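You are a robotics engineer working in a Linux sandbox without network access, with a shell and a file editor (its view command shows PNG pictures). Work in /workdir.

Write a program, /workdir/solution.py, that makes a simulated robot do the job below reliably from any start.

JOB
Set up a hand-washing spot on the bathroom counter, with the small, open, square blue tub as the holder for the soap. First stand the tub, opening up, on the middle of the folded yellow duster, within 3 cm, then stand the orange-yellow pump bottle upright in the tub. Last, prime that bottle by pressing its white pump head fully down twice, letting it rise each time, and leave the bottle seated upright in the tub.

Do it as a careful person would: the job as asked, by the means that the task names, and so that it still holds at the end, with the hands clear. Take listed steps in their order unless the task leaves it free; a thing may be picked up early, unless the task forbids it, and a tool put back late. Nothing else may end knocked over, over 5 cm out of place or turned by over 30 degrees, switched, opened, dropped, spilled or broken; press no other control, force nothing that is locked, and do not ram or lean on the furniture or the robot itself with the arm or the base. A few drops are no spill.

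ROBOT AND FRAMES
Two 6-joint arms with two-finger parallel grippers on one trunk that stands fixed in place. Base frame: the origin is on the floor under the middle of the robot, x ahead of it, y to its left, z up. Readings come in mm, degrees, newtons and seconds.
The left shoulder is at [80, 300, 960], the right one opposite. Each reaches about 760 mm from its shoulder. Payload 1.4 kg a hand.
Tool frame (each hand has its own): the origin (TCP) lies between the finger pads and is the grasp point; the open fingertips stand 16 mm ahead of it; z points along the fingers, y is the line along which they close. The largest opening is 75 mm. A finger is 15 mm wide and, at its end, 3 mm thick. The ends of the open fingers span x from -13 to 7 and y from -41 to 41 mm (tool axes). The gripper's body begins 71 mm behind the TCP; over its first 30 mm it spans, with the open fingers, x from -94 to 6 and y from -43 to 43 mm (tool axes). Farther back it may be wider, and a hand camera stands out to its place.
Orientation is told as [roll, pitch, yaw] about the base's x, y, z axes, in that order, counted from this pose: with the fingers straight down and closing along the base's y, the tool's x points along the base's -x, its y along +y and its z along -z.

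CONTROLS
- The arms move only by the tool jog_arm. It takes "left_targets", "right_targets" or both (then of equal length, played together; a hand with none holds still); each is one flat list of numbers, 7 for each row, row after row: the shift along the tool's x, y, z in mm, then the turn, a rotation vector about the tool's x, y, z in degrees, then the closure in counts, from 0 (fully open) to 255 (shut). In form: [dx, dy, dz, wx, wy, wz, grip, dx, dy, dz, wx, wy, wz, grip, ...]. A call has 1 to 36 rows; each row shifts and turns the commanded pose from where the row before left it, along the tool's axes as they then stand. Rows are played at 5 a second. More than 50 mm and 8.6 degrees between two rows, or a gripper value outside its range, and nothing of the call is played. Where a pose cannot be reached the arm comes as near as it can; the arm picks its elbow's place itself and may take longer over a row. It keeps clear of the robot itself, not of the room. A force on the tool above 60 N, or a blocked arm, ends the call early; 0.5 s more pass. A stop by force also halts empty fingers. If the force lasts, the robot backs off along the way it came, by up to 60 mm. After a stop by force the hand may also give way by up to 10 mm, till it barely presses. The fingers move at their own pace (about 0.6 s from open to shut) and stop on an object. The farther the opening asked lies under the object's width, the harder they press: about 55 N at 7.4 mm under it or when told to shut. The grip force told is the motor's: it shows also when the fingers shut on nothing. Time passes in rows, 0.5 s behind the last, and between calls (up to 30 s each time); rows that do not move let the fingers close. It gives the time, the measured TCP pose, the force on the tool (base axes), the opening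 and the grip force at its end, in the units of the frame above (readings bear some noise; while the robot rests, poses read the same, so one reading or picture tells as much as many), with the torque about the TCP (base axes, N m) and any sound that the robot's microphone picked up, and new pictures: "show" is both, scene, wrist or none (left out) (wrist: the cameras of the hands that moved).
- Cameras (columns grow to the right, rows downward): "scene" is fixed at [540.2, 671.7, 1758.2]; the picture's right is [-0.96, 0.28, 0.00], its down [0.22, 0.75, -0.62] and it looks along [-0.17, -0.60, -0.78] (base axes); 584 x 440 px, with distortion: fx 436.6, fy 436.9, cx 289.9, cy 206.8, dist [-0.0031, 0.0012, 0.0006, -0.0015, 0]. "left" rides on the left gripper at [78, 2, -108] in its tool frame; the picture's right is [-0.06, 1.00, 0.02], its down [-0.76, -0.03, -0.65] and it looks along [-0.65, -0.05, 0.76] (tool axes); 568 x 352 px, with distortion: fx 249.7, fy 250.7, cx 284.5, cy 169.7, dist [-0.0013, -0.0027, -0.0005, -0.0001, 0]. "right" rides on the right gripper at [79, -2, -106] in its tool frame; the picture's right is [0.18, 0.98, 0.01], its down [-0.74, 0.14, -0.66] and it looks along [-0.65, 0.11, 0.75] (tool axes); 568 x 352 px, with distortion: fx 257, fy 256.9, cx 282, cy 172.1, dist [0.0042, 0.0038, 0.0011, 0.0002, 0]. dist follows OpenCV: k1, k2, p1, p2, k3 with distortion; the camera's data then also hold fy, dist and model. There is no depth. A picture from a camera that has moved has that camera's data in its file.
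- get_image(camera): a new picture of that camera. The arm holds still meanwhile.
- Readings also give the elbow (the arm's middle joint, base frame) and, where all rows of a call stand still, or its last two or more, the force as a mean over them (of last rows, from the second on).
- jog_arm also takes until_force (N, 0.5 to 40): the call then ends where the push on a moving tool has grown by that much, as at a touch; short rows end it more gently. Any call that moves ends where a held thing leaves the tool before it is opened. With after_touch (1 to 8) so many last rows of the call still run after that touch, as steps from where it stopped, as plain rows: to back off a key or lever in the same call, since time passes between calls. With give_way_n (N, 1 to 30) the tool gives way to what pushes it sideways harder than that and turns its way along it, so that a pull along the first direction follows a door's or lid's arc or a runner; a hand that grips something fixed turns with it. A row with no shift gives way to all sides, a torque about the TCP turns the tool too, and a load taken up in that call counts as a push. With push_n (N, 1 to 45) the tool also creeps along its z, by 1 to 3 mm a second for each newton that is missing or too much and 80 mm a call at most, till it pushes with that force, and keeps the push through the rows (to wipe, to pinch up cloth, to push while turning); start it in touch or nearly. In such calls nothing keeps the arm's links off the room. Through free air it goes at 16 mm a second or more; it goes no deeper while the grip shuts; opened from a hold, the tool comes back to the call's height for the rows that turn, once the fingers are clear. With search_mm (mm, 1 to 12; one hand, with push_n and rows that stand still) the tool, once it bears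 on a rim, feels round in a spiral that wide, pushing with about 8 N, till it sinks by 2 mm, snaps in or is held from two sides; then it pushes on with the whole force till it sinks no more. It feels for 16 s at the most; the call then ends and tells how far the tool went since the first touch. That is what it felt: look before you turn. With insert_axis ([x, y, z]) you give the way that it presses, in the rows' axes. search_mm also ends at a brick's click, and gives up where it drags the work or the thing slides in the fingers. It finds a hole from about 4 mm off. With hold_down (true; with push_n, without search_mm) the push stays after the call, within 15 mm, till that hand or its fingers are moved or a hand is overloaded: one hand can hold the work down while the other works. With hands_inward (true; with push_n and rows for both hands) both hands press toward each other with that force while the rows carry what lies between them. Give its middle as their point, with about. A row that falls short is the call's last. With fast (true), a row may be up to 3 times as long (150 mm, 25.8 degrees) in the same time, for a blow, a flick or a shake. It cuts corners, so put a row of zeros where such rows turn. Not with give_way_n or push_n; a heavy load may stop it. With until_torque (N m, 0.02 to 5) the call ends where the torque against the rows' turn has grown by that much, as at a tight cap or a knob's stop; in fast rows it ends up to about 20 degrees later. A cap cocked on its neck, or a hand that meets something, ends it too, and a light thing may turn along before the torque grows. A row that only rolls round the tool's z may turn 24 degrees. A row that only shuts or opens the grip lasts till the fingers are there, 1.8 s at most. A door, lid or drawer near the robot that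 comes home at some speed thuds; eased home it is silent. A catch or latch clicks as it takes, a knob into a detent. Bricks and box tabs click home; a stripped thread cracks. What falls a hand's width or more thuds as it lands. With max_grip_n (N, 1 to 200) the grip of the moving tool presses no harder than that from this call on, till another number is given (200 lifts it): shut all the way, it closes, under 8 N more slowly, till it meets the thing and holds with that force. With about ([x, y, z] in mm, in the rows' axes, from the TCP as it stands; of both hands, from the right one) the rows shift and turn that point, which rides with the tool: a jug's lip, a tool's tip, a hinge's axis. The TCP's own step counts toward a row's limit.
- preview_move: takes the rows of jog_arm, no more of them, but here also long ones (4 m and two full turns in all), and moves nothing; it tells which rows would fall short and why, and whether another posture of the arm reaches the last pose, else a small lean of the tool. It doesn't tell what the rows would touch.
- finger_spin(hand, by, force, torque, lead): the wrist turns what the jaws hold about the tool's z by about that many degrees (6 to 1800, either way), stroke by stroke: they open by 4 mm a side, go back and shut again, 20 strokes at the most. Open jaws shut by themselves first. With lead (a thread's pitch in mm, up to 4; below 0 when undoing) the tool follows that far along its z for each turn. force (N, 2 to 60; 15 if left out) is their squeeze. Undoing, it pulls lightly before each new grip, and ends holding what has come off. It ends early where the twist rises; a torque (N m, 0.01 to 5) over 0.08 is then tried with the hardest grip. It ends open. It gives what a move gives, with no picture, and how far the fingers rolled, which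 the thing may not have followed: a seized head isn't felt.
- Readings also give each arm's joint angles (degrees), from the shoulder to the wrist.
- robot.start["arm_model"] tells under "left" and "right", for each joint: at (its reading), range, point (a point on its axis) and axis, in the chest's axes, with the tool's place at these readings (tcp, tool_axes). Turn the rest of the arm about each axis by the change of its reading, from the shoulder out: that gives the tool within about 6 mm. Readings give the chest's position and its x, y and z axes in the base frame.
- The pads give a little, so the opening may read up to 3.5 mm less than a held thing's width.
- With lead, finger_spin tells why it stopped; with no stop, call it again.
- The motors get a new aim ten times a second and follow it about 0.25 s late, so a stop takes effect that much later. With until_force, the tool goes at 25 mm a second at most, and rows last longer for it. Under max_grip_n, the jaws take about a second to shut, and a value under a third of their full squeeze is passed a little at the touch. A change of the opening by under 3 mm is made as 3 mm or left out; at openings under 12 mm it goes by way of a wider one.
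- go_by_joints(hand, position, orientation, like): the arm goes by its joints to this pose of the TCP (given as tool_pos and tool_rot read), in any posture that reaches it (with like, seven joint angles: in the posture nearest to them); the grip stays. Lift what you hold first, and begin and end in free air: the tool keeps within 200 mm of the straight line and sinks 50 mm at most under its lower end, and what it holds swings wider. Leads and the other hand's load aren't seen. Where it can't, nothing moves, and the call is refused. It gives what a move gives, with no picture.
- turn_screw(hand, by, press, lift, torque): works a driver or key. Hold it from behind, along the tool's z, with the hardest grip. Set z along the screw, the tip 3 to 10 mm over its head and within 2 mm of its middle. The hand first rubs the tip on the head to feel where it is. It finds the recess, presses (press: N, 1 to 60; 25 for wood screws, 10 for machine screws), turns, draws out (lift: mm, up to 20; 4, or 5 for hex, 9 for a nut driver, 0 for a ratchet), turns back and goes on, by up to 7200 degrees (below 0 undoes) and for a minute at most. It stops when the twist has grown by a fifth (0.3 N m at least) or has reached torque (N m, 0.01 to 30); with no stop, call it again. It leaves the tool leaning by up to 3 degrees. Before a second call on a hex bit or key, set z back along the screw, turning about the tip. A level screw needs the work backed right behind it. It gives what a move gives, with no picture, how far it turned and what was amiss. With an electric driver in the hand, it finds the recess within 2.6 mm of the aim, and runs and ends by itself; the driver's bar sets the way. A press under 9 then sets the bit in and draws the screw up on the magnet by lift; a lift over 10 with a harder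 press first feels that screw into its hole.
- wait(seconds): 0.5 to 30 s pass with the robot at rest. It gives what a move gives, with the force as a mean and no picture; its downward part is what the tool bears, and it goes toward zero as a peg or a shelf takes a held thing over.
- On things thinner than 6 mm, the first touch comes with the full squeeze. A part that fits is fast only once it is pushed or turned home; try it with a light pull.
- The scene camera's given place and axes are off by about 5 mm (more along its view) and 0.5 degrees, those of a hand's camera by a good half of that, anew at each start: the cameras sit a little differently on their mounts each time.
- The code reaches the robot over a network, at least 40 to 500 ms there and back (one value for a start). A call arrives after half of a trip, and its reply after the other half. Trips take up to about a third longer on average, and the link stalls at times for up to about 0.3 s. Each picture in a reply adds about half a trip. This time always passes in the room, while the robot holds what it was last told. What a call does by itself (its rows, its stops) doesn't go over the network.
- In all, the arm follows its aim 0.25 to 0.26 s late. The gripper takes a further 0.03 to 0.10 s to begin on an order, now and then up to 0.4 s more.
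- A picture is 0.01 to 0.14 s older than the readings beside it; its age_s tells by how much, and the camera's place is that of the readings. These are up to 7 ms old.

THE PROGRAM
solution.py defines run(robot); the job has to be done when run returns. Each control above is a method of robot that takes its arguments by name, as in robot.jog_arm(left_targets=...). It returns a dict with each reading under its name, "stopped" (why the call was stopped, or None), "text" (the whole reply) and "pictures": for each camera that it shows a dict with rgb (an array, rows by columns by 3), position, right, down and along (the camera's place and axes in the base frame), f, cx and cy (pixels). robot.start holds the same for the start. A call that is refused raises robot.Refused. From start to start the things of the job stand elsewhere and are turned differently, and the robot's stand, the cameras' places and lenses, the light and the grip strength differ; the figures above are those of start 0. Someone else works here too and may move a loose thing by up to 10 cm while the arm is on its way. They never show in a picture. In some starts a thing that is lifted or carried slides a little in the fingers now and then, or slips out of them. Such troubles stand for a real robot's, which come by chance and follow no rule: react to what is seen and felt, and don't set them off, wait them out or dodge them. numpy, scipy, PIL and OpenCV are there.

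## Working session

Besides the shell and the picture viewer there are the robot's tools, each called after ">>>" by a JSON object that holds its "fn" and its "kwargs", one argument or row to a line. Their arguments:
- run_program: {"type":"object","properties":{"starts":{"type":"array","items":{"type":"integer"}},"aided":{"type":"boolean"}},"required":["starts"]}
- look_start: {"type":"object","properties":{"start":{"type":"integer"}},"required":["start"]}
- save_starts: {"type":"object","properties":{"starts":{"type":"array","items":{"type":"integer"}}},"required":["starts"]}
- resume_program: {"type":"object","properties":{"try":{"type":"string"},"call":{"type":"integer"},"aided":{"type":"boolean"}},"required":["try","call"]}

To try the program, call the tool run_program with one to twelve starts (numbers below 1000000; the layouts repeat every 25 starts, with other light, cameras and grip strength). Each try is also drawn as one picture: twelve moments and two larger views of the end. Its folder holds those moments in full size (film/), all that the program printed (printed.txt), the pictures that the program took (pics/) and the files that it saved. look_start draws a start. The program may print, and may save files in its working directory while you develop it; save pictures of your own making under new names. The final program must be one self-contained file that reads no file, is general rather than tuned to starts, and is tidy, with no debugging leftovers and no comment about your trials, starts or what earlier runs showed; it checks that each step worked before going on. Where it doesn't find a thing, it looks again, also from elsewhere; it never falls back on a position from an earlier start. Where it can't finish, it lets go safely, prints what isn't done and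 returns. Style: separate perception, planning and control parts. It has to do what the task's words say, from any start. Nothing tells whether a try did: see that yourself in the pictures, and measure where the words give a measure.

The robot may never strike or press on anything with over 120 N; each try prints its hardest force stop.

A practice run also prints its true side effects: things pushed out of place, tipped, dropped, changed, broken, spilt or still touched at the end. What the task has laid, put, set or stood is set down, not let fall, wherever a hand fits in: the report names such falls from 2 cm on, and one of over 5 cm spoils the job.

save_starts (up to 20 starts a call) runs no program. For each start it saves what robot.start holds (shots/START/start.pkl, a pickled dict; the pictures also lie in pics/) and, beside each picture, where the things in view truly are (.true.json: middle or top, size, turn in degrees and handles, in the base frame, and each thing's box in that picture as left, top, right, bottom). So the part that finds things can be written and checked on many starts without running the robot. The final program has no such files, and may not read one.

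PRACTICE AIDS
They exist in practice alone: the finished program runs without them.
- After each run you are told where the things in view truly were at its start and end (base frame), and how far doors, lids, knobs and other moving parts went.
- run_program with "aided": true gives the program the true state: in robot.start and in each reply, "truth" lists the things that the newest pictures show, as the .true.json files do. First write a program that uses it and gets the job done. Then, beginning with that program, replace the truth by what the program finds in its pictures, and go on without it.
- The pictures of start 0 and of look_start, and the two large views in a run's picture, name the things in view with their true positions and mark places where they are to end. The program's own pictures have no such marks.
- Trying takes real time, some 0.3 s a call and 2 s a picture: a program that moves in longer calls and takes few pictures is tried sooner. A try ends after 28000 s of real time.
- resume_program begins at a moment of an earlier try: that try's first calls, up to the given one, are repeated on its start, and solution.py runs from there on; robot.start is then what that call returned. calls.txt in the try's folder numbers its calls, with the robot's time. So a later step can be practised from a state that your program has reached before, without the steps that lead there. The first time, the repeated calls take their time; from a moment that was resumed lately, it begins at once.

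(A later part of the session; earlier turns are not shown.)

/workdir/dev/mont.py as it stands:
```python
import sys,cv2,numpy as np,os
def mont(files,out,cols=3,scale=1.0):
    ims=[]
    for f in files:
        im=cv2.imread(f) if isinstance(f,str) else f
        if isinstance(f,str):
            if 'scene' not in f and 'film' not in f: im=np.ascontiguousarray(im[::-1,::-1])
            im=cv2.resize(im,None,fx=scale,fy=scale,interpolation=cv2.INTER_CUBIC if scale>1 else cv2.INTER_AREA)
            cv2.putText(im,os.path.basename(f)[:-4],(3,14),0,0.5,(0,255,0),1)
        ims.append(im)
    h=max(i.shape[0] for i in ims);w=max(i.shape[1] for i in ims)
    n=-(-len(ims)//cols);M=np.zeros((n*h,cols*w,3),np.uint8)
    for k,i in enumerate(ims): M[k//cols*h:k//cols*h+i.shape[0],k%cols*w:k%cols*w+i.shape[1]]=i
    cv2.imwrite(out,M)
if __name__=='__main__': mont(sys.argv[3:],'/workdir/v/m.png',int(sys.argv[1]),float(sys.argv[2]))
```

```bash
cd /workdir/dev && wc p3_control.py && sed -n 1,330p p3_control.py
```

```text
  441  1877 18935 p3_control.py
# ======================================================================================
# Control
# ======================================================================================

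class Arm:
    """Moves one hand to true poses. The joints are soft, so the commanded pose (aim) is kept
    apart from the pose that is read."""

    MOST_ROWS = 36

    def __init__(self, robot, side, world, planner):
        self.robot, self.side, self.world, self.planner = robot, side, world, planner
        self.model = planner.arms[side]
        self.reply = robot.start
        self.aim = tool_reading(robot.start, side)
        self.opening = WIDE_OPEN
        self.load = 0.0

    @property
    def pose(self):
        return self.world.tool(self.side)

    @property
    def told(self):
        return self.world.told[self.side]

    def reading(self, name):
        return np.array(self.reply[f"{self.side}_{name}"])

    def play(self, aims, **options):
        """Command these poses, one per row."""
        closure = round(255 * (1 - self.opening / WIDE_OPEN))
        for first in range(0, len(aims), self.MOST_ROWS):
            rows, last = [], self.aim
            for aim in aims[first:first + self.MOST_ROWS]:
                rows += [*Pose().step_to(last.inverse() @ aim).tolist(), closure]
                last = aim
            try:
                self.reply = self.robot.jog_arm(**{self.side + "_targets": rows}, **options)
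            except self.robot.Refused as refusal:
                raise Trouble(f"a move was refused: {refusal}") from refusal
            self.aim = last
            self.world.follow(self.reply)
            if self.reply["stopped"] or "out of reach" in self.reply["text"]:
                self.aim = self.told
            if self.reply["stopped"]:
                raise Trouble(self.reply["stopped"].split(";")[0])

    def pushing(self, told, force, point=(0, 0, 0)):
        """The aim at which the arm, standing at the pose told, exerts force at a tool point."""
        joints = self.model.inverse(told) if force.any() else None
        return told if joints is None else self.model.forward(self.model.wound_up(joints, force, point))[0]

    def aim_for(self, pose):
        return self.pushing(pose @ self.world.error[self.side].inverse(), self.load * UP)

    def move(self, vias, speed=130.0):
        """Go straight from via to via, easing in and out; speed is in mm/s."""
        corners = [self.aim] + [self.aim_for(pose) for pose in vias]
        fine = [pose for a, b in zip(corners, corners[1:]) for pose in between(a, b, speed / 20, 1.5)]
        aims, at = [], -1
        while at < len(fine) - 1:
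            at += min(4, len(aims) + 1, (len(fine) - at) // 2)
            aims.append(fine[at])
        self.play(aims)

    def travel(self, goal, speed=130.0, anyway=False):
        opening = max(self.opening, self.world.opening[self.side])
        self.move(self.planner.route(self.side, goal, opening, anyway), speed)

    def nudge(self, step, speed=40.0):
        self.play(between(self.aim, self.aim.stepped(step), speed / 5))

    def settle(self, goal, tolerance=2.0):
        """Work off the lag that friction and load leave; the height may be off by twice the tolerance."""
        for _ in range(5):
            miss = self.pose.step_to(goal)
            if length(miss[:3] * [1, 1, 0.5]) < tolerance and length(miss[3:]) < tolerance:
                return
            if length(self.aim.pos + miss[:3] - self.aim_for(goal).pos) > 40:
                raise Trouble(f"the {self.side} hand is held back")
            self.nudge(miss)

    def grip(self, opening, **options):
        self.opening = opening
        self.play([self.aim] * 2, **options)
        return float(self.reading("width"))

    def relax(self):
        """Aim at where the hand is, so that it neither bears nor pushes anything."""
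        self.load = 0.0
        self.play(between(self.aim, self.told.shifted(-2 * UP), 8, 3))

    def lower_to(self, goal):
        """Sink straight to the goal's height in small steps."""
        for _ in range(8):
            miss = goal.pos - self.pose.pos
            if miss[2] > -1.5:
                return
            self.nudge(np.r_[np.clip(level(miss), -2, 2) - 4 * UP, 0, 0, 0])

    def lower_onto(self, goal):
        """Sink toward goal in small steps until something bears the hand or its load;
        tells how far above the goal that is."""
        self.nudge(self.pose.step_to(goal.shifted(9 * UP)))
        stalls = 0
        for _ in range(12):
            before = self.pose.pos[2]
            drift = np.clip(level(goal.pos - self.pose.pos), -2, 2) * (stalls == 0)
            self.nudge(np.r_[drift - 4 * UP, 0, 0, 0])
            stalls = stalls + 1 if before - self.pose.pos[2] < 1.8 else 0
            if stalls >= (2 if self.pose.pos[2] < goal.pos[2] + 7 else 5):
                break
        return self.pose.pos[2] - goal.pos[2]


class Job:
    """The steps of the job. Each round looks at the counter and does the first step not yet done."""

    ROUNDS = 14

    def __init__(self, robot):
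        self.robot = robot
        self.world = World(robot.start)
        self.planner = Planner(robot.start, self.world)
        self.arms = {side: Arm(robot, side, self.world, self.planner) for side in SIDES}
        self.grasp = self.origin = None
        self.strokes = 0

    # ---- looking

    def look(self, *sides):
        """Update the world from the scene camera and these hands' cameras."""
        pictures = {}
        for camera in ("scene", *sides):
            pictures.update(self.robot.get_image(camera=camera)["pictures"])
        self.world.observe(pictures)

    def park(self, side):
        arm, goal = self.arms[side], self.planner.park_pose(side)
        if length(arm.pose.pos - goal.pos) > 30:
            arm.opening = WIDE_OPEN
            arm.travel(goal, 170, anyway=True)

    def survey(self):
        """Draw both hands clear and find all the things, from other places too if need be."""
        for side in SIDES:
            self.park(side)
        self.look(*SIDES)
        missing = [thing for thing in self.world.things if not thing.seen_by]
        if len(missing) < len(self.world.things):
            self.world.map_clutter()
        for thing in missing:
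            self.world.loosen(thing.name, (40, 40))
        for side in SIDES:
            for pose in self.planner.search_poses(side):
                if missing:
                    self.arms[side].travel(pose, 170, anyway=True)
                    self.look(side)
                    missing = [thing for thing in missing if not thing.seen_by]
            self.park(side)
        if missing:
            raise Trouble(f"the {missing[0].name} is not to be seen")

    def tub_spot(self):
        """The duster's middle, or a little short of it where the arm would be too stretched to pump."""
        return self.planner.drawn_in(self.world.duster.pose(DUSTER_HEIGHT * UP), 485, 16)

    def bottle_spot(self):
        """A little short of the tub's middle, since a soft hand sets things down forward."""
        if not self.tub_in_place():
            raise Trouble("the tub is no longer on the middle of the duster")
        return self.planner.drawn_in(self.world.tub.pose(TUB_FLOOR * UP), 0, 5)

    def tub_in_place(self, tolerance=28):
        tub, middle = self.world.tub.pose, self.world.duster.pose(DUSTER_HEIGHT * UP)
        return tub.lean() < 10 and length(level(tub.pos - middle)) < tolerance

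    def bottle_in_tub(self, lean=10):
        bottle, floor = self.world.bottle.pose, self.world.tub.pose(TUB_FLOOR * UP)
        return bottle.lean() < lean and length(bottle.pos - floor) < 38

    # ---- carrying

    def check_hold(self, grasp):
        low, high = (0.8, 9) if grasp.wall else (40, 68)
        if not low < self.world.opening[grasp.side] < high:
            raise Trouble(f"the {grasp.thing.name} is not in the hand")

    def pick(self, grasp):
        """Close in on the thing in three stages, looking after each; then grip and lift it."""
        thing, arm = grasp.thing, self.arms[grasp.side]
        self.grasp = grasp
        for stage, leeway in enumerate((25, 12, 8)):
            self.origin = thing.pose.pos
            goal = grasp.approach(grasp.pose())[stage]
            if stage == 0:
                arm.opening = WIDE_OPEN
                arm.travel(goal, 170)
            else:
                if arm.opening != grasp.opening:
                    arm.grip(grasp.opening)
                arm.move([goal], 80)
                arm.settle(goal, 3)
            self.look(arm.side)
            if stage and arm.side not in thing.seen_by:
                self.world.unsettle(thing)
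                self.look(*SIDES)
            seen = arm.side in thing.seen_by if stage else thing.seen_by
            if not seen or length(level(thing.pose.pos - self.origin)) > leeway:
                raise Trouble(f"the {thing.name} is not where it was")
            if stage == 1 and not thing.recognised(self.world.views[arm.side]):
                self.world.forget(thing)
                raise Trouble(f"that is not the {thing.name}")
        arm.settle(grasp.pose())
        arm.grip(0)
        self.check_hold(grasp)
        lift = 75 if self.bottle_in_tub(60) else 35
        self.world.hold(thing, arm.side)
        arm.load = WEIGHTS[thing.name]
        arm.move([arm.pose, arm.pose.shifted(lift * UP)], 80)
        self.look(arm.side)
        self.check_hold(grasp)
        if length(grasp.pose().pos - arm.pose.pos) > 16:
            raise Trouble(f"the {thing.name} sits badly in the hand")

    def put(self, grasp, spot, azimuth, headroom):
        """Stand the held thing on the place that spot() tells."""
        thing, arm = grasp.thing, self.arms[grasp.side]

        def goal():
            return self.planner.release_pose(thing.in_hand, spot(), azimuth)

        for _ in range(5):
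            if length(level(thing.pose.pos - spot())) > 25:
                arm.travel(goal().shifted((headroom + 8) * UP))
            else:
                arm.settle(goal().shifted(headroom * UP))
            self.look(*SIDES)
            self.check_hold(grasp)
            if length(level(thing.pose.pos - spot())) < 4 and thing.pose.lean() < 3:
                break
        if length(level(thing.pose.pos - spot())) > 10:
            raise Trouble(f"the {thing.name} does not come over its place")
        if arm.lower_onto(goal()) > 16:
            raise Trouble(f"the {thing.name} is caught above its place")
        self.leave(grasp, spot()[2] - self.world.counter)

    def leave(self, grasp, height):
        """Let go of a thing that stands this high above the counter, and draw the hand back."""
        arm = self.arms[grasp.side]
        arm.relax()
        self.world.rest(grasp.thing, max(0, height - DUSTER_GIVE), 3)
        if self.bottle_in_tub() and self.tub_in_place():
            self.world.rest(self.world.tub, DUSTER_HEIGHT - 2 * DUSTER_GIVE, 1)
        arm.grip(grasp.opening)
        arm.move(grasp.approach(arm.pose)[1::-1], 80)
        self.grasp = None
        self.look(arm.side)

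    def put_at(self, grasp, place, azimuth):
        height = place[2] - self.world.counter
        self.put(grasp, lambda: level(place) + (self.world.counter + height) * UP, azimuth, 20)

    def bring(self, thing, spot, headroom):
        """Carry the thing to the spot, or to where the other hand can take it on."""
        grasp, relay, azimuth = self.planner.transfer(thing, spot())
        self.strokes = 0
        self.pick(grasp)
        if relay is None:
            self.put(grasp, spot, azimuth, headroom)
        else:
            self.put_at(grasp, relay, azimuth)

    def empty_tub(self):
        """Stand the bottle on the counter, so that the tub can be moved."""
        bottle = self.world.bottle
        options = [option for side in SIDES for option in self.planner.grasps(bottle, side)]
        if not options:
            raise Trouble("no hand reaches the bottle in the tub")
        _, grasp = min(options, key=lambda option: option[0])
        place, azimuth = self.planner.refuge(grasp, bottle.pose.pos)
        self.pick(grasp)
        self.put_at(grasp, place, azimuth)

    def recover(self):
        """After a failed carry, set down what is still held, open the hand and draw it back."""
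        grasp = self.grasp
        if grasp is None:
            return
        thing, arm = grasp.thing, self.arms[grasp.side]
        if thing.holder:
            arm.grip(0)
            try:
                self.check_hold(grasp)
            except Trouble:
                arm.load = 0.0
                self.world.rest(thing, 0, 40)
        if thing.holder:
            arm.move([arm.pose.shifted(15 * UP)], 60)
            self.look(*SIDES)
            self.put_at(grasp, *self.planner.refuge(grasp, self.origin))
            return
        if arm.opening == 0:
            arm.grip(grasp.opening)
        self.grasp = None
        if self.planner.clearance(arm.side, [arm.pose], arm.opening).min() < 25:
            arm.move(grasp.approach(arm.pose)[1::-1], 80)

    # ---- priming

    def heel_on_bottle(self, side):
        """How far the heel of the hand is beside and above the risen pump head, by the hand's camera."""
        world = self.world
        for _ in range(3):
            world.strain(side)
            world.observe(self.robot.get_image(camera=side)["pictures"], world.bottle)
            if world.bottle.seen_by:
                break
        x, y, z = world.bottle.nominal(np.zeros(9), world.tool(side)(HEEL[side]))
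        return np.hypot(x, y), z - PUMP_TOP

    def touch_pump(self, side, tilt):
        """Rest the heel of the hand on the middle of the pump head."""
        arm, bottle = self.arms[side], self.world.bottle
        for attempt in range(12):
            beside, above = self.heel_on_bottle(side)
            goal = self.planner.press_pose(side, tilt)
            if beside > 25 or (attempt and not bottle.seen_by):
                raise Trouble("the bottle is not under the hand")
```

```bash
cd /workdir/dev && sed -n 331,800p p3_control.py
```

```text
            if bottle.seen_by and above < 4 and beside < 3 + attempt / 3:
                return
            if bottle.seen_by and above < 22 and beside < 2 + attempt / 4:
                arm.lower_to(goal)
            else:
                arm.settle(goal.shifted(13 * UP) if beside < 5 else self.planner.press_approach(side, tilt)[-1])
        raise Trouble("the hand does not come onto the pump head")

    def stroke(self, side, tilt):
        """Press the pump ever harder until it is seen to give no further, then let it rise."""
        world, arm, heel = self.world, self.arms[side], HEEL[side]
        self.touch_pump(side, tilt)
        touch, unbent, depths = arm.told, world.error[side], [0, 0]
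        full = False
        try:
            for force in PRESS_FORCES:
                sunk = touch.shifted((arm.told(heel) - touch(heel)) * UP)
                arm.play(between(arm.aim, arm.model.pressing(sunk, force, heel), 8, 3))
                beside, above = self.heel_on_bottle(side)
                if beside > 11:
                    break
                if world.bottle.seen_by:
                    depths.append(-above)
                at_rest = depths[-1] > PUMP_STROKE - 4 and depths[-1] - depths[-3] < 1.5
                full = at_rest or max(depths) > PUMP_STROKE - 1
                if at_rest:
                    break
        finally:
            self.strokes += full
            world.error[side] = unbent
            arm.play(between(arm.aim, touch, 12, 3))
            arm.settle(self.planner.press_pose(side, tilt).shifted(15 * UP))
        if not full:
            raise Trouble("the pump did not go fully down")
        if self.heel_on_bottle(side)[1] < 4:
            raise Trouble("the hand did not come off the pump")

    def prime(self):
        """Bring a hand over the pump, make the strokes that are missing, and draw it back."""
        side, tilt = self.planner.presser()
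        arm, bottle = self.arms[side], self.world.bottle
        stood = bottle.pose.pos
        arm.opening = WIDE_OPEN
        arm.travel(self.planner.press_approach(side, tilt)[0])
        self.look(*SIDES)
        if not bottle.seen_by or length(bottle.pose.pos - stood) > 15:
            raise Trouble("the bottle is not where it was")
        self.heel_on_bottle(side)
        try:
            arm.move(self.planner.press_approach(side, tilt), 80)
            while self.strokes < 2:
                self.stroke(side, tilt)
        finally:
            arm.move(self.planner.press_approach(side, tilt)[::-1], 80)

    # ---- the whole job

    def steps_left(self):
        """The steps that are not done, as far as the newest pictures tell."""
        found = all(thing.found and not thing.holder for thing in self.world.things)
        bottle = found and self.bottle_in_tub()
        done = {"stand the tub on the duster": found and self.tub_in_place(27 if bottle else 23),
                "stand the bottle in the tub": bottle,
                "press the pump twice": self.strokes >= 2}
        return list(itertools.dropwhile(done.get, done))

    def place_tub(self):
        if self.bottle_in_tub(60):
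            self.empty_tub()
        else:
            self.bring(self.world.tub, self.tub_spot, 20)

    def place_bottle(self):
        self.bring(self.world.bottle, self.bottle_spot, TUB_HEIGHT + 11)

    def let_go(self):
        """Lower what is still held onto whatever is below it, and open the hand."""
        for thing in self.world.things:
            if thing.holder:
                arm = self.arms[thing.holder]
                arm.lower_onto(arm.pose.shifted((self.world.counter + DUSTER_HEIGHT - thing.pose.pos[2]) * UP))
                self.leave(self.grasp, thing.pose.pos[2] - self.world.counter)

    def give_up(self):
        """Leave everything standing with the hands clear, and tell what is not done."""
        for action in (self.recover, self.let_go, self.survey):
            with contextlib.suppress(Trouble):
                action()
        print("Not done:", "; ".join(self.steps_left()) or "a last check of the result")

    def do(self):
        self.world.observe({"scene": self.robot.start["pictures"]["scene"]})
        for side, arm in self.arms.items():
            with contextlib.suppress(Trouble):
                arm.move([arm.pose.shifted(100 * UP), self.planner.park_pose(side)])
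        steps = (self.place_tub, self.place_bottle, self.prime)
        for _ in range(self.ROUNDS):
            try:
                self.recover()
                self.survey()
                if not self.steps_left():
                    print("Done.")
                    return
                steps[-len(self.steps_left())]()
            except Trouble as trouble:
                print(f"Trying again: {trouble}")
        self.give_up()


def run(robot):
    Job(robot).do()
```

```bash
cd /workdir/dev && cat build.sh tail.py; cat rp.py; ls ../runs/030_start17 ../runs/030_start17/pics | head -40; head -20 ../runs/030_start17/calls.txt | cut -c1-250
```

```text
cd /workdir/dev; cat p0_head.py p1_perception.py p2_planning.py p3_control.py "$@" > ../solution.py


# ---- development hooks
import pickle, time, traceback
np.set_printoptions(precision=1, suppress=True, linewidth=250)
_N={'tub':'detergent cup','bottle':'hand wash pump bottle','duster':'folded duster'}
_LOG=[];_T={};_OUT=[]
def note(*a): _OUT.append(f'[{len(_LOG)}] '+' '.join(str(x) for x in a))
_S={'arm_model': {'left': {'at': [-0.26, 26.62, 0.0, 93.15, 60.33, 90.44, -0.31], 'range': [[-148.0, 173.0], [-88.0, 118.0], [0.0, 0.0], [2.0, 175.0], [-88.0, 88.0], [2.0, 178.0], [-118.0, 118.0]], 'point': [[60.0, 300.0, -40.9], [80.0, 300.1, 0.0], [80.0, 300.1, 0.0], [198.3, 300.6, 236.0], [440.8, 301.7, 166.4], [480.1, 301.9, 92.4], [440.5, 302.0, 57.1]], 'axis': [[0.0, 0.0, -1.0], [-0.0045, 1.0, 0.0], [0.0, 0.0, 0.0], [-0.0045, 1.0, 0.0], [-0.0045, 1.0, 0.0], [1.0, 0.0045, -0.0019], [0.0019, -0.0076, 1.0]], 'slides': [False, False, False, False, False, False, False], 'tcp': [396.3, 303.0, -73.8], 'tool_axes': [[-1.0, 0.001, 0.0019], [0.001, 1.0, 0.0076], [-0.0019, 0.0076, -1.0]]}, 'right': {'at': [0.32, 7.93, 0.0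, 118.38, 53.61, 90.32, -0.32], 'range': [[-148.0, 173.0], [-88.0, 118.0], [0.0, 0.0], [2.0, 175.0], [-88.0, 88.0], [2.0, 178.0], [-118.0, 118.0]], 'point': [[60.0, -300.0, -40.9], [80.0, -299.9, 0.0], [80.0, -299.9, 0.0], [116.4, -299.7, 261.5], [349.4, -298.4, 164.7], [389.0, -298.2, 90.8], [349.5, -298.6, 55.4]], 'axis': [[0.0, 0.0, 1.0], [-0.0055, 1.0, 0.0], [0.0, 0.0, 0.0], [-0.0055, 1.0, 0.0], [-0.0055, 1.0, 0.0], [-1.0, -0.0055, -0.0013], [0.0014, -0.0056, -1.0]], 'slides': [False, False, False, False, False, False, False], 'tcp': [305.7, -299.8, -75.6], 'tool_axes': [[-0.9999, -0.011, -0.0013], [-0.011, 0.9999, -0.0056], [0.0014, -0.0056, -1.0]]}}, 'chest position': [0.1, -0.1, 960.0], 'chest axes': [[1.0, 0.0, 0.0], [0.0, 1.0, 0.0], [0.0, 0.0, 1.0]]}
class _Rec:
    def __init__(s,r):
        s.r=r;s.start=dict(r.start);s.Refused=r.Refused
        if len(s.start.get('pictures') or {})<3: s.start['pictures']={c:r.get_image(camera=c)['pictures'][c] for c in('scene','left','right')}
        if 'arm_model' not in s.start: s.start.update(_S)
    def __getattr__(s,n):
        def f(**k):
            r=getattr(s.r,n)(**k);_LOG.append((n,k,r));_T.update({x['name']:x for x in r.get('truth') or []})
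            for key in r:
                if 'sound' in key or 'hear' in key or 'reach' in key: note('!!',key,r[key])
            if r.get('stopped'): note('!! stopped',r['stopped'])
            return r
        return f
def _hook(cls,name,after=None,before=None):
    if not hasattr(cls,name): return
    o=getattr(cls,name)
    def f(s,*a,**k):
        if before: before(s,*a,**k)
        try: r=o(s,*a,**k)
        except Trouble as e:
            if not hasattr(e,'n'): e.n=1;note('TROUBLE in',name,e)
            raise
        if after: after(s,r,*a,**k)
        return r
    setattr(cls,name,f)
def _obs(w,r,p,wanted=None):
    if wanted: return
    o=f'  see z{w.counter:.0f}'
    for t in w.things:
        c=t.pose(t.points[:,2].max()/2*UP if t.name!='bottle' else 68*UP);o+=f" | {t.name[0]} {''.join(sorted(c[0] for c in t.seen_by)):3} {c.round().astype(int)} l{t.pose.lean():.1f}"
        if _N[t.name] in _T: x=_T[_N[t.name]];o+=f" e{(c-x['centre']).round().astype(int)} L{x.get('tilt','')}"
    note(o)
def _arm(n): return lambda a,r,*x,**k: note(' ',n,a.side[0],a.pose.pos,'lag',a.world.told[a.side].pos-a.aim.pos,'f',a.reading('wrist_force'),'w',a.reading('width'),'' if r is None else np.round(r,1),'t',a.reply['time_s'])
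_EV=[];_D=[0]
def _ev(name):
    o=getattr(World,name)
    def f(s,*a,**k):
        if _D[0]==0 and name!='__init__': _EV.append((len(_LOG),name,[x.name if isinstance(x,Thing) else x for x in a],dict(_T)))
        _D[0]+=1
        try: return o(s,*a,**k)
        finally: _D[0]-=1
    setattr(World,name,f)
for _n in('__init__','observe','follow','hold','rest','loosen','strain','unsettle','forget','map_clutter','lose'):
    if hasattr(World,_n): _ev(_n)
_hook(World,'observe',_obs)
_hook(Planner,'presser',lambda p,r:note('presser',r))
_hook(World,'loosen',lambda w,r,n,sp:note('  loosen',n) if _LOG and sp[0] in(60,10,10.5) else 0)
for _n in('move','settle','grip','lower_onto'): _hook(Arm,_n,_arm(_n))
_hook(Planner,'route',lambda p,r,*a,**k:note('  route',[x.pos.round().tolist() for x in r]) if len(r)>1 else 0)
_hook(Planner,'transfer',lambda p,r,*a:note('transfer',r[0].thing.name,r[0].side,round(r[0].azimuth),r[0].tilt,r[0].wall,r[1],round(r[2])))
for _n in('pick','put','park','prime','stroke','recover','search'): _hook(Job,_n,before=(lambda n:lambda *a,**k:note(n))(_n))
_hook(Job,'heel_on_bottle',lambda j,r,side:note('  heel',j.world.bottle.nominal(np.zeros(9),j.world.tool(side)(HEEL[side])),'f',j.arms[side].reading('wrist_force'),'told',j.arms[side].told(HEEL[side]),'' if j.world.bottle.seen_by else 'UNSEEN','now',_T.get('hand wash pump bottle pump',{}).get('now'),'L',_T.get('hand wash pump bottle',{}).get('tilt'),_T.get('hand wash pump bottle pump',{}).get('handles')))
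_hook(Job,'touch_pump',lambda j,r,*a:note('  touched'))
_P=[];_print=print
def print(*a): note('PRINT',*a);_P.append(' '.join(map(str,a)).replace('Trying again: ',''))
_run=run
def run(robot):
    t=time.process_time()
    robot=_Rec(robot)
    try: _run(robot)
    except Exception: note(traceback.format_exc());print('CRASH',traceback.format_exc()[-300:])
    finally:
        _print(' / '.join(f'{k[:300]} x{len(list(g))}' for k,g in itertools.groupby(_P)))
        note('cpu',time.process_time()-t)
        open('notes.txt','w').write('\n'.join(_OUT)+'\n');pickle.dump((robot.start,_LOG,_EV),open('log.pkl','wb'))
import pickle,sys,time
exec(''.join(open('/workdir/dev/'+f).read() for f in('p0_head.py','p1_perception.py','p2_planning.py')))
from mont import mont
np.set_printoptions(precision=1,suppress=True,linewidth=220)
N={'tub':'detergent cup','bottle':'hand wash pump bottle','duster':'folded duster'}
def centre(t): return t.pose(t.points[:,2].max()/2*UP if t.name!='bottle' else 68*UP)
def replay(run,until=1e9,cb=None):
    s,L,EV=pickle.load(open(f'/workdir/runs/{run}/log.pkl','rb'))
    o=World.true_up_mount
    if len(s.get('pictures') or {})<3:
        s['pictures']={c:EV[0][2][0]['scene'] for c in SIDES};World.true_up_mount=lambda *a:0
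    w=World(s);World.true_up_mount=o
    for i,n,a,T in EV:
        if i>until: break
        getattr(w,n)(*[getattr(w,x) if isinstance(x,str) and x in N and n!='loosen' else x for x in a]);w.T=T
        if n=='observe' and cb: cb(w,i,a[0],T)
    return s,w
def line(w,T):
    o=f'z{w.counter:.0f}'
    for t in w.things:
        o+=f" | {t.name[0]} {''.join(sorted(c[0] for c in t.seen_by)):3} l{t.pose.lean():.0f} "+(f"e{(centre(t)-T[N[t.name]]['centre']).round().astype(int)}" if N[t.name] in T else str(centre(t).round()))
    return o
def draw(w,cam,tag='',col=None):
    v=w.views[cam];im=np.ascontiguousarray(v.rgb[...,::-1]).astype('uint8')
    if col: im=np.uint8(255*np.dstack([v.colour['tub'],v.colour['duster'],v.colour['bottle']]));im[v.robot>0.4]=90
    for t,c in zip(w.things,((0,160,0),(0,0,255),(255,0,255))):
        for p in t.outline(v,np.zeros(9))[1]: cv2.circle(im,tuple(np.int32(p.round())),1 if cam in t.seen_by else 0,c,-1)
    if cam!='scene': im=np.ascontiguousarray(im[::-1,::-1])
    cv2.putText(im,f'{tag} {cam}',(3,14),0,0.5,(0,255,0),1);return im
if __name__=='__main__':
    ims=[]
    for spec in sys.argv[1:]:
        run,cs=spec.split(':');want={}
        for c in cs.split(','):
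            k=int(''.join(x for x in c if x.isdigit()));want[k]=''.join(x for x in c if not x.isdigit())
        def cb(w,i,p,T):
            if i in want:
                print(run,i,line(w,T))
                for cam in p:
                    if cam[0] in want[i]: ims.append(draw(w,cam,f'{run} {i}'))
                    if cam[0].upper() in want[i]: ims.append(draw(w,cam,f'{run} {i}',1))
        replay(run,max(want),cb)
    if ims: mont(ims,'/workdir/v/m.png',min(3,len(ims)))
../runs/030_start17:
calls.txt
film
film.png
pics
printed.txt
solution.py

../runs/030_start17/pics:
000_left.json
000_left.png
000_right.json
000_right.png
000_scene.json
000_scene.png
004_scene.json
004_scene.png
005_left.json
005_left.png
006_right.json
006_right.png
008_scene.json
008_scene.png
009_right.json
009_right.png
013_scene.json
013_scene.png
014_right.json
014_right.png
017_scene.json
017_scene.png
018_right.json
018_right.png
025_scene.json
025_scene.png
026_right.json
026_right.png
028_scene.json
028_scene.png
029_left.json
1 3.6 s jog_arm
2 7.0 s jog_arm
3 7.1 s get_image
4 7.3 s get_image
5 7.4 s get_image
6 11.9 s jog_arm
7 12.0 s get_image
8 12.2 s get_image
9 13.7 s jog_arm
10 15.9 s jog_arm
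11 16.7 s jog_arm
12 16.8 s get_image
13 17.0 s get_image
14 18.9 s jog_arm
15 19.8 s jog_arm
16 19.9 s get_image
17 20.1 s get_image
18 21.0 s jog_arm
19 21.8 s jog_arm
20 22.6 s jog_arm
```

```bash
cd /workdir/dev && wc p1_perception.py && sed -n 1,470p p1_perception.py
```

```text
  652  3874 33955 p1_perception.py
# ======================================================================================
# Perception
# ======================================================================================

# Nominal shapes; the actual size and proportions are estimated from the pictures.
TUB_HALF, TUB_HEIGHT, TUB_WALL, TUB_FLOOR = 47.3, 55.0, 3.0, 4.0
DUSTER_HALF, DUSTER_HEIGHT, DUSTER_GIVE = 97.5, 19.0, 3.0
BOTTLE_RADIUS, BOTTLE_SHOULDER, COLLAR_RADIUS, COLLAR_TOP = 27.6, 121.3, 12.2, 136.0
PUMP_TOP, PUMP_STROKE, NOZZLE_REACH = 170.0, 12.0, 35.0
BOTTLE_PROFILE = ((0, 0.9), (4, 0.97), (10, 1), (100, 1), (108, 0.93), (113, 0.82),
                  (117, 0.67), (BOTTLE_SHOULDER, 0.43))


def slab_points(half, height, chamfer):
    ticks = np.linspace(chamfer - half, half - chamfer, 9)
    return np.array([point for tick in ticks for side in (-half, half) for z in (0, height)
                     for point in ((tick, side, z), (side, tick, z))])


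def lathe_points(radius, profile):
    return np.array([radius * share * heading(angle) + z * UP
                     for z, share in profile for angle in range(0, 360, 12)])


def sample(image, pixels):
    pixels = pixels.astype(np.float32)
    return cv2.remap(image, pixels[..., 0], pixels[..., 1], cv2.INTER_LINEAR,
                     borderMode=cv2.BORDER_REPLICATE)


def in_the_open(hidden, pixels, normals):
    """Which points of an outline have no hidden pixels on either side."""
    return sample(hidden, pixels[:, None] + normals[:, None] * np.array([[-1], [2], [4]])).max(1) < 0.4


def inner_depth(mask):
    """Each pixel's distance from the edge of the mask."""
    return cv2.distanceTransform(np.pad(np.uint8(mask), 1), cv2.DIST_L2, 5)[1:-1, 1:-1].copy()


class View:
    """One picture: its lens, and for each thing a map of how well the pixels match its colour."""

    def __init__(self, picture):
        axes = np.array([picture["right"], picture["down"], picture["along"]]).T
        self.told = Pose(picture["position"], Rotation.from_matrix(axes).as_matrix())
        self.pose = self.told
        self.focal = np.array([picture["f"], picture.get("fy", picture["f"])])
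        self.centre = np.array([picture["cx"], picture["cy"]])
        self.distortion = picture.get("dist", np.zeros(5))
        self.rgb = np.asarray(picture["rgb"], np.float32)
        self.size = np.array(self.rgb.shape[1::-1])

        logs = np.log(cv2.GaussianBlur(self.rgb, (0, 0), 0.7) + 8)
        red, blue, light = logs[..., 0] - logs[..., 1], logs[..., 2] - logs[..., 1], logs[..., 1]
        plain = (np.abs(red - 0.13) < 0.2) & (np.abs(blue + 0.13) < 0.2)
        plain |= not plain.any()
        plain &= light >= np.percentile(light[plain], 60)
        red, blue, light = (c - np.median(c[plain]) for c in (red, blue, light))
        hue = np.degrees(np.arctan2(red, -blue))
        self.hue, self.tint, self.light = hue, np.hypot(red, blue), light
        self.colour = {
            "tub": ramp(blue - red, 0.2, 0.5) * ramp(-red, 0.06, 0.16) * ramp(blue + red, -0.25, -0.12),
            "bottle": ramp(red - blue, 0.2, 0.55) * ramp(hue, 8, 15),
            "duster": ramp(-blue, 0.15, 0.5) * ramp(hue, 22, 15),
        }
        grey = ramp(np.hypot(red + 0.07, blue - 0.1), 0.3, 0.2) * ramp(self.colour["tub"], 0.7, 0.4)
        self.robot = grey * ramp(-light, 0.55, 0.8)
        self.white = grey * ramp(blue - red + 0.2 * np.maximum(light, 0), 0.03, 0.09)

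    def project(self, points):
        local = self.pose.inverse()(points)
        x, y = (local[:, :2] / np.maximum(local[:, 2:], 1.0)).T
        k1, k2, p1, p2, k3 = self.distortion
        r2 = np.minimum(x * x + y * y, 3.0)
        gain = 1 + r2 * (k1 + r2 * (k2 + r2 * k3)) + np.clip(2 * (p1 * y + p2 * x), -0.05, 0.05)
        return np.c_[x * gain + p2 * r2, y * gain + p1 * r2] * self.focal + self.centre

    def inside(self, pixels, border=4):
        return np.all((pixels > border) & (pixels < self.size - 1 - border), axis=-1)

    def silhouette(self, points):
        """Those points, in order, that form the outline of their convex hull."""
        local = self.pose.inverse()(points)
        ahead = local[:, 2] > 20
        if ahead.sum() < 4:
            return points[:0]
        flat = (local[ahead, :2] / local[ahead, 2:]).astype(np.float32)
        return points[ahead][cv2.convexHull(flat, returnPoints=False).ravel()]

    def cover(self, points, grow=0):
        """Mask of the pixels that a convex body covers."""
        mask = np.zeros(self.rgb.shape[:2], np.float32)
        corners = self.silhouette(points)
        if len(corners):
            polygon = np.int32(np.clip(self.project(corners), -1e4, 1e4).round())
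            cv2.fillPoly(mask, [polygon], 1)
            cv2.polylines(mask, [polygon], True, 1, 2 * grow + 1)
        return mask

    def covers(self, points, pixels, margin):
        """Which of these pixels lie inside a convex body's outline by more than the margin."""
        polygon = np.float32(self.project(self.silhouette(points)))
        return np.array([len(polygon) > 2 and cv2.pointPolygonTest(polygon, pixel, True) > margin
                         for pixel in pixels.tolist()], bool)

    def see_through_tub(self, duster):
        """Before the duster the translucent tub turns dull, so there it reaches as far as the yellow."""
        blue, yellow = self.colour["tub"], np.maximum(self.colour["duster"], self.colour["bottle"])
        backdrop = inner_depth(self.cover(duster.body())) > 4
        backdrop &= inner_depth(blue < 0.5) < inner_depth(self.robot < 0.4)
        self.colour["tub"] = np.maximum(blue, backdrop * (1 - yellow))

    def detail(self):
        """The contrast of thin streaks and specks near each pixel; the edges of shadows don't count."""
        window = np.ones((7, 7), np.uint8)
        closed, opened = (cv2.morphologyEx(self.light, kind, window) for kind in (cv2.MORPH_CLOSE, cv2.MORPH_OPEN))
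        return cv2.dilate(closed - opened, window)

    def prominence(self, thing):
        """How large and how whole the thing shows where it is expected."""
        whole = self.inside(self.project(thing.body())).mean()
        return thing.found * whole ** 3 * (self.cover(thing.body()) * self.colour[thing.name]).sum()

    def outline(self, points, count=100):
        """Evenly spread points of a convex body's outline, with their pixels and outward normals."""
        corners = self.silhouette(points)
        if len(corners) < 3:
            return points[:0], np.zeros((0, 2)), np.zeros((0, 2))
        loop = np.r_[corners, corners[:1]]
        local = self.pose.inverse()(loop)
        way = np.r_[0, np.cumsum(np.linalg.norm(np.diff(local[:, :2] / local[:, 2:], axis=0), axis=1))]
        weighted = np.c_[loop, np.ones(len(loop))] / local[:, 2:]

        def at(places):
            mixed = np.stack([np.interp(places, way, column) for column in weighted.T], axis=1)
            return mixed[:, :3] / mixed[:, 3:]

        spacing = min(way[-1] / count, 0.024)
        places = np.arange(spacing / 2, way[-1] - 1e-4, spacing)
        spots = at(places)
        pixels = self.project(spots)
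        tangent = self.project(at(places + 1e-4)) - pixels
        normals = tangent[:, ::-1] * [1, -1] / (np.linalg.norm(tangent, axis=1, keepdims=True) + 1e-12)
        keep = self.inside(pixels)
        return spots[keep], pixels[keep], normals[keep]

    def find_edges(self, name, pixels, normals, reach):
        """Along each normal, the place where the thing's colour ends, and whether there is one."""
        offsets = np.arange(-reach - 4, reach + 5)
        profile = sample(self.colour[name], pixels[:, None] + normals[:, None] * offsets[:, None])
        drop = cv2.filter2D(profile, -1, np.array([[1, 1, 1, 1, 0, -1, -1, -1, -1]]) / 4)[:, 4:-4]
        offsets = offsets[4:-4]
        best = np.argmax(drop - 0.1 * np.abs(offsets) / reach, axis=1)
        edges = pixels + normals * offsets[best][:, None]

        colours = sample(self.rgb, edges[:, None] + normals[:, None] * np.arange(-3, 3.1, 0.5)[:, None])
        outer = colours[:, -2:].mean(1)
        contrast = colours[:, :2].mean(1) - outer
        share = np.einsum("ijk,ik->ij", colours - outer[:, None], contrast)
        share = np.clip(share / (contrast ** 2 + 1).sum(1, keepdims=True), 0, 1)
        edges = edges + normals * 6.5 * (share.mean(1, keepdims=True) - 0.45)
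        return edges, (drop[np.arange(len(best)), best] > 0.3) & self.inside(edges)

    def patches(self, name):
        """Middles and radii of the largest discs that fit into a thing's colour."""
        mask = cv2.morphologyEx(np.uint8(self.colour[name] > 0.5), cv2.MORPH_CLOSE, np.ones((5, 5), np.uint8))
        depth = inner_depth(mask)
        for _ in range(14):
            _, radius, _, middle = cv2.minMaxLoc(depth)
            if radius < 3:
                return
            yield np.array(middle), radius
            cv2.circle(depth, middle, int(1.3 * radius), 0, -1)

    def fingertip(self, guess, span=24):
        """Pixel of the dark fingertip that points up the picture near guess, or None."""
        corner = np.int32(guess.round()) - span
        if not self.inside(guess, span + 1):
            return None
        patch = self.rgb[corner[1]:corner[1] + 2 * span, corner[0]:corner[0] + 2 * span].mean(2)
        patch = cv2.resize(patch, None, fx=4, fy=4, interpolation=cv2.INTER_CUBIC)
        mask = np.uint8(patch < np.mean(np.percentile(patch, (8, 55))))
        mask = cv2.morphologyEx(mask, cv2.MORPH_OPEN, cv2.getStructuringElement(cv2.MORPH_ELLIPSE, (17, 17)))
        count, labels, stats, _ = cv2.connectedComponentsWithStats(mask)
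        if count < 2:
            return None
        rows, columns = np.nonzero(labels == 1 + np.argmax(stats[1:, cv2.CC_STAT_AREA]))
        tip = corner + (np.array([columns[rows < rows.min() + 8].mean(), rows.min()]) - 1.5) / 4
        return tip if length(tip - guess) < 0.8 * span else None


def mount_error(view, mount, opening):
    """How far a hand camera sits from its told mount, judged by the fingertips, or None."""
    view.pose = mount
    tips = np.array([[6.5, sign * (opening / 2 + 1.5), 16.0] for sign in (-1, 1)])
    expected = view.project(tips)
    found = [view.fingertip(pixel) for pixel in expected]
    if any(tip is None for tip in found):
        return None
    slope = np.array([(view.project(tips - axis) - expected).ravel() for axis in np.eye(3)]).T
    miss = (np.array(found) - expected).ravel()
    shift = np.linalg.solve(slope.T @ slope + 0.05 * np.eye(3), slope.T @ miss)
    return shift if length(slope @ shift - miss) < 2 and length(shift) < 14 else None


class Thing:
    """A convex body. Its pose is that of the middle of its foot; stretch is in percent
    (overall size, and the two ways in which its plan can be oblong)."""

    def __init__(self, name, points, stretch_spread, yaw_spread):
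        self.name, self.points = name, points
        self.stretch_spread, self.yaw_spread = np.array(stretch_spread), yaw_spread
        self.pose, self.stretch = Pose(), np.zeros(3)
        self.found = False
        self.seen_by = set()
        self.holder = self.in_hand = None

    def oblong(self, step, points):
        """How the oblong plan displaces these points of the nominal shape."""
        along, across = (self.stretch[1:] + step[7:]) / 100
        return points @ np.array([[along, across, 0], [across, -along, 0], [0, 0, 0]])

    def body(self, step=np.zeros(9), points=None):
        """Points of the nominal shape in the base frame, after a step of pose and stretch."""
        points = self.points if points is None else np.asarray(points, float)
        size = 1 + (self.stretch[0] + step[6]) / 100
        return self.pose.stepped(step)(size * (points + self.oblong(step, points)))

    def nominal(self, step, spots):
        """The inverse of body."""
        points = local = self.pose.stepped(step).inverse()(spots) / (1 + (self.stretch[0] + step[6]) / 100)
        for _ in range(5):
            points = local - self.oblong(step, points)
        return points

    def outline(self, view, step):
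        """Spots on the body at which its colour ends, with their pixels and outward normals."""
        return view.outline(self.body(step))

    def plain(self, view, step, spots):
        """Which of these spots on the body are sure to show the thing's colour."""
        return np.ones(len(spots), bool)

    def likeness(self, view, step):
        """From 0 to 1: how well the picture agrees in more than outline and colour."""
        return 1.0

    def recognised(self, view):
        """Whether a close view bears out that this is the thing, and not a look-alike."""
        return True

    def pixel_slopes(self, view, step, spots):
        """How the pixels of these spots on the body move with each entry of the step."""
        local = self.nominal(step, spots)
        moved = np.concatenate([self.body(step + 0.01 * axis, local) for axis in np.eye(10, 9)])
        pixels = view.project(moved).reshape(10, -1, 2)
        return (pixels[:9] - pixels[9]) / 0.01


class Bottle(Thing):
    """The oval body has a white label low down, and grows round toward the white collar and pump."""

    COLLAR = lathe_points(COLLAR_RADIUS, ((BOTTLE_SHOULDER, 1), (COLLAR_TOP, 1)))

    def outline(self, view, step):
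        """Seen from above, the collar cuts a notch into the body's outline."""
        body, collar = self.body(step), self.body(step, self.COLLAR)
        outer = view.outline(body)
        if self.nominal(step, view.pose.pos)[2] < COLLAR_TOP:
            return outer
        spots, pixels, normals = view.outline(collar, 20)
        keep = np.r_[~view.covers(collar, outer[1], -2), view.covers(body, pixels, 4)]
        return [np.concatenate(parts)[keep] for parts in zip(outer, (spots, pixels, -normals))]

    def oblong(self, step, points):
        return super().oblong(step, points) * ramp(points[..., 2:], 123, 105)

    def plain(self, view, step, spots):
        """Not the label; nor the top, where the collar may cover it or the hand shades it."""
        height = self.nominal(step, spots)[:, 2]
        top_shows = self.nominal(step, view.pose.pos)[2] < 110 and not self.holder
        return (height > 36) & ((height < 114) | top_shows)

    def likeness(self, view, step):
        def along_axis(image, heights, unseen_value):
            pixels = view.project(self.body(step, np.outer(heights, UP)))[None]
            unseen = (sample(view.robot, pixels) > 0.4) | ~view.inside(pixels)
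            return np.where(unseen, unseen_value, sample(image, pixels)).mean()

        neck = 1 - along_axis(np.maximum(view.colour["bottle"], view.colour["duster"]), range(122, 129, 2), 0.3)
        pump = along_axis(view.white, (128, 131, 135, 161, 165, 168), 0.5)
        orange = along_axis(ramp(view.hue, 6, 20), range(60, 105, 3), 0.8)
        return (neck + pump) / 2 * orange * self.shoulder_match(view, step, 3)

    def recognised(self, view):
        return self.shoulder_match(view, np.zeros(9), 6) > 0.5

    def shoulder_match(self, view, step, reach):
        """How much of the domed shoulder the picture bears out. A cup has the same sides and
        nearly the same colour, but lacks it."""
        spots, pixels, normals = self.outline(view, step)
        if not len(spots):
            return 0.0
        edges, good = view.find_edges(self.name, pixels, normals, reach)
        shoulder = (self.nominal(step, spots)[:, 2] > 102) & in_the_open(view.robot, pixels, normals)
        matches = shoulder & good & (np.linalg.norm(edges - pixels, axis=1) < reach / 2)
        return (matches.sum() + 1.5) / (shoulder.sum() + 2)


class Sighting:
    """The fit of a thing's outline to one picture, begun at a step from its expected state."""

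    ENOUGH, ENOUGH_TO_SURPRISE = 22, 40  # matching points of the outline

    def __init__(self, view, thing, hidden, prior, step, reaches):
        self.step, self.share, self.matches = step, 0.0, 0
        for reach in reaches:
            spots, pixels, normals = thing.outline(view, self.step)
            if len(spots) < 15:
                return
            edges, good = view.find_edges(thing.name, pixels, normals, reach)
            plain = thing.plain(view, self.step, spots)
            good &= in_the_open(hidden, edges, normals) & (plain | (reach <= 5))
            if good.sum() < 12:
                return
            miss = ((edges - pixels) * normals).sum(1)[good]
            slopes = np.einsum("kij,ij->ik", thing.pixel_slopes(view, self.step, spots[good]), normals[good])
            blur = max(0.8, reach / 4)
            weights = 0.25 / blur ** 2 / (1 + (miss / blur) ** 2)
            self.information = slopes.T * weights @ slopes
            self.pull = self.information @ self.step + slopes.T * weights @ miss
            self.step = np.linalg.solve(self.information + prior, self.pull)
        in_sight = good | (plain & in_the_open(hidden, pixels, normals))
        self.matches = int((np.abs(miss) < 1.5).sum())
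        area = view.cover(thing.body(self.step)) * (hidden < 0.4)
        filled = (area * (view.colour[thing.name] > 0.3)).sum() / (area.sum() + 1)
        self.share = min(self.matches / in_sight.sum(), 1.6 * filled)

    def merit(self):
        """How good the fit is; 0 if it doesn't convince."""
        return np.sqrt(self.matches) * self.share * (self.matches >= self.ENOUGH and self.share >= 0.5)


class Worktop:
    """The counter's front edge, and a height map of whatever else stands on the counter."""

    CELL = 8.0

    def __init__(self):
        x, y = np.meshgrid(np.arange(420, 820, self.CELL), np.arange(-560, 560, self.CELL))
        self.ground = np.stack([x, y, 0 * x], axis=-1)
        self.height = np.full(x.shape, np.inf)
        self.lines = np.array(list(itertools.product(range(290, 520, 2), np.arange(-0.2, 0.201, 0.01))))
        self.votes = np.zeros(len(self.lines))
        self.tree = None

    def add(self, view, counter, things):
        """Take in a view, leaving out the robot and these things."""
        known = np.maximum.reduce([view.robot] + [view.cover(thing.body(), 3) for thing in things])
        self.carve(view, counter, known)
        self.vote(view, counter, known)

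    def carve(self, view, counter, known):
        """Cut the map down to what is coloured unlike the counter, or is low and shows fine detail."""
        occupied = np.maximum(ramp(view.tint, 0.1, 0.18), known)
        heights = np.arange(4, 130, self.CELL)
        points = (self.ground.reshape(-1, 1, 3) + np.outer(counter + heights, UP)).reshape(-1, 3)
        pixels = view.project(points).reshape(-1, len(heights), 2)
        solid = (sample(occupied, pixels) > 0.5) | ~view.inside(pixels)
        littered = sample(view.detail(), pixels[:, :1])[:, 0] > 0.3
        height = np.maximum(np.cumprod(solid, axis=1).sum(1), littered) * self.CELL
        ahead = view.pose.inverse()(points[::len(heights)])[:, 2] > 20
        seen = ahead & view.inside(pixels[:, 0]) & (sample(known, pixels[:, :1])[:, 0] < 0.3)
        self.height = np.minimum(self.height, np.where(seen, height, np.inf).reshape(self.height.shape))
        self.tree = None

    def vote(self, view, counter, known):
        """Favour the lines in the counter's plane behind which the picture grows lighter."""
        y = np.arange(-400, 401, 20.0)
        x = self.lines[:, :1] + self.lines[:, 1:] * y
        points = np.stack(np.broadcast_arrays(x, y, counter), axis=-1).reshape(-1, 3)
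        before, behind = (view.project(points + [shift, 0, 0]).reshape(*x.shape, 2) for shift in (-7, 7))
        seen = view.inside(before) & (np.maximum(sample(known, before), sample(known, behind)) < 0.3)
        rise = np.clip(sample(view.light, behind) - sample(view.light, before), -0.12, 0.12)
        self.votes += np.maximum((rise * seen).sum(1), 0) / (seen.sum(1) + 8)

    def depth(self, point):
        """How far a point lies behind the front edge."""
        middle, slope = self.lines[self.votes.argmax()]
        return point[0] - middle - slope * point[1]

    def distance(self, points, counter):
        """Distance of points from the mapped clutter."""
        if self.tree is None:
            height = np.float32(np.where(np.isfinite(self.height), self.height, 0))
            height = cv2.morphologyEx(height, cv2.MORPH_OPEN, cv2.getStructuringElement(cv2.MORPH_CROSS, (3, 3)))
            layers = [self.ground[height > z] + z * UP for z in np.arange(4, 130, self.CELL)]
            self.tree = cKDTree(np.concatenate(layers + [-1e4 * UP[None]]))
        return self.tree.query(points - counter * UP, distance_upper_bound=120)[0] - self.CELL / 2


class World:
    """A Kalman filter over the counter's height, the things, and the errors of the scene
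    camera's and the hands' told poses. Estimating them together keeps each hand accurate
    relative to what its own camera sees."""

    HAND_DRIFT = np.array([3.5, 3.5, 3.5, 0.7, 0.7, 0.7])

    def __init__(self, start):
        self.tub = Thing("tub", slab_points(TUB_HALF, TUB_HEIGHT, 1.5), (1.5, 5, 0.05), 30)
        self.bottle = Bottle("bottle", lathe_points(BOTTLE_RADIUS, BOTTLE_PROFILE), (1.5, 6, 6), 0.1)
        self.duster = Thing("duster", slab_points(DUSTER_HALF, DUSTER_HEIGHT, 4), (2, 1.5, 0.5), 30)
        self.things = (self.duster, self.tub, self.bottle)
        spreads = {"counter": [40], "scene": [5, 5, 10, 0.5, 0.5, 0.5]}
        spreads.update({side: [6, 6, 6, 3, 3, 3] for side in SIDES})
        spreads.update({thing.name: [0] * 6 + list(thing.stretch_spread) for thing in self.things})
        ends = np.cumsum([len(spread) for spread in spreads.values()])
        self.index = {name: np.arange(end - len(spreads[name]), end) for name, end in zip(spreads, ends)}
        self.covariance = np.diag(np.concatenate(list(spreads.values())) ** 2.0)

        self.told = {side: tool_reading(start, side) for side in SIDES}
        self.error = {name: Pose() for name in ("scene",) + SIDES}
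        self.mount = {"scene": Pose()}
        self.mount_errors = {side: [] for side in SIDES}
        self.opening = {side: start[side + "_width"] for side in SIDES}
        self.elbow = {side: start[side + "_elbow"] for side in SIDES}
        for side in SIDES:
            self.true_up_mount(side, View(start["pictures"][side]))
        self.views = {}
        self.worktop = Worktop()
        self.counter = start["chest position"][2] - 80.0
        for thing in self.things:
            self.forget(thing)

    def tool(self, side):
        """Where the hand truly is."""
        return self.told[side] @ self.error[side]

    def mask_arms(self, view):
        """In the scene view, the robot is the forearms and whatever is dark about the hands."""
        box = np.array(list(itertools.product((-1, 1), repeat=3)))
        hands = [self.tool(side)(box * [115, 70, 160] - [0, 0, 135]) for side in SIDES]
        forearms = [np.r_[self.elbow[side] + 26 * box, self.tool(side)([-44, 0, -240]) + 26 * box]
                    for side in SIDES]
        view.robot = np.maximum.reduce([view.robot * view.cover(hand) for hand in hands]
                                       + [view.cover(forearm) for forearm in forearms])

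    def true_up_mount(self, side, view):
        """Refine a hand camera's place on its hand from the first pictures with the fingers wide open."""
        mount, errors = self.told[side].inverse() @ view.told, self.mount_errors[side]
        if len(errors) < 5 and self.opening[side] > 70:
            error = mount_error(view, mount, self.opening[side])
            errors += [] if error is None else [error]
        self.mount[side] = mount.shifted(np.median(errors, axis=0)) if errors else mount

    def tie(self, thing, rows, spread):
        """Make the uncertainty of a thing's pose that of rows @ state, plus its own spread."""
        index = self.index[thing.name][:6]
        change = np.eye(len(self.covariance))
        change[index] = rows
        self.covariance = change @ self.covariance @ change.T
        self.covariance[index, index] += np.square(spread)

    def rest(self, thing, height, spread):
        """The thing stands upright, this high above the counter and within spread of its place."""
        thing.holder = None
        thing.pose = Pose(level(thing.pose.pos) + (self.counter + height) * UP,
                          turn([0, 0, bearing(thing.pose.rot[:, 0])]))
        rows = np.zeros((6, len(self.covariance)))
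```

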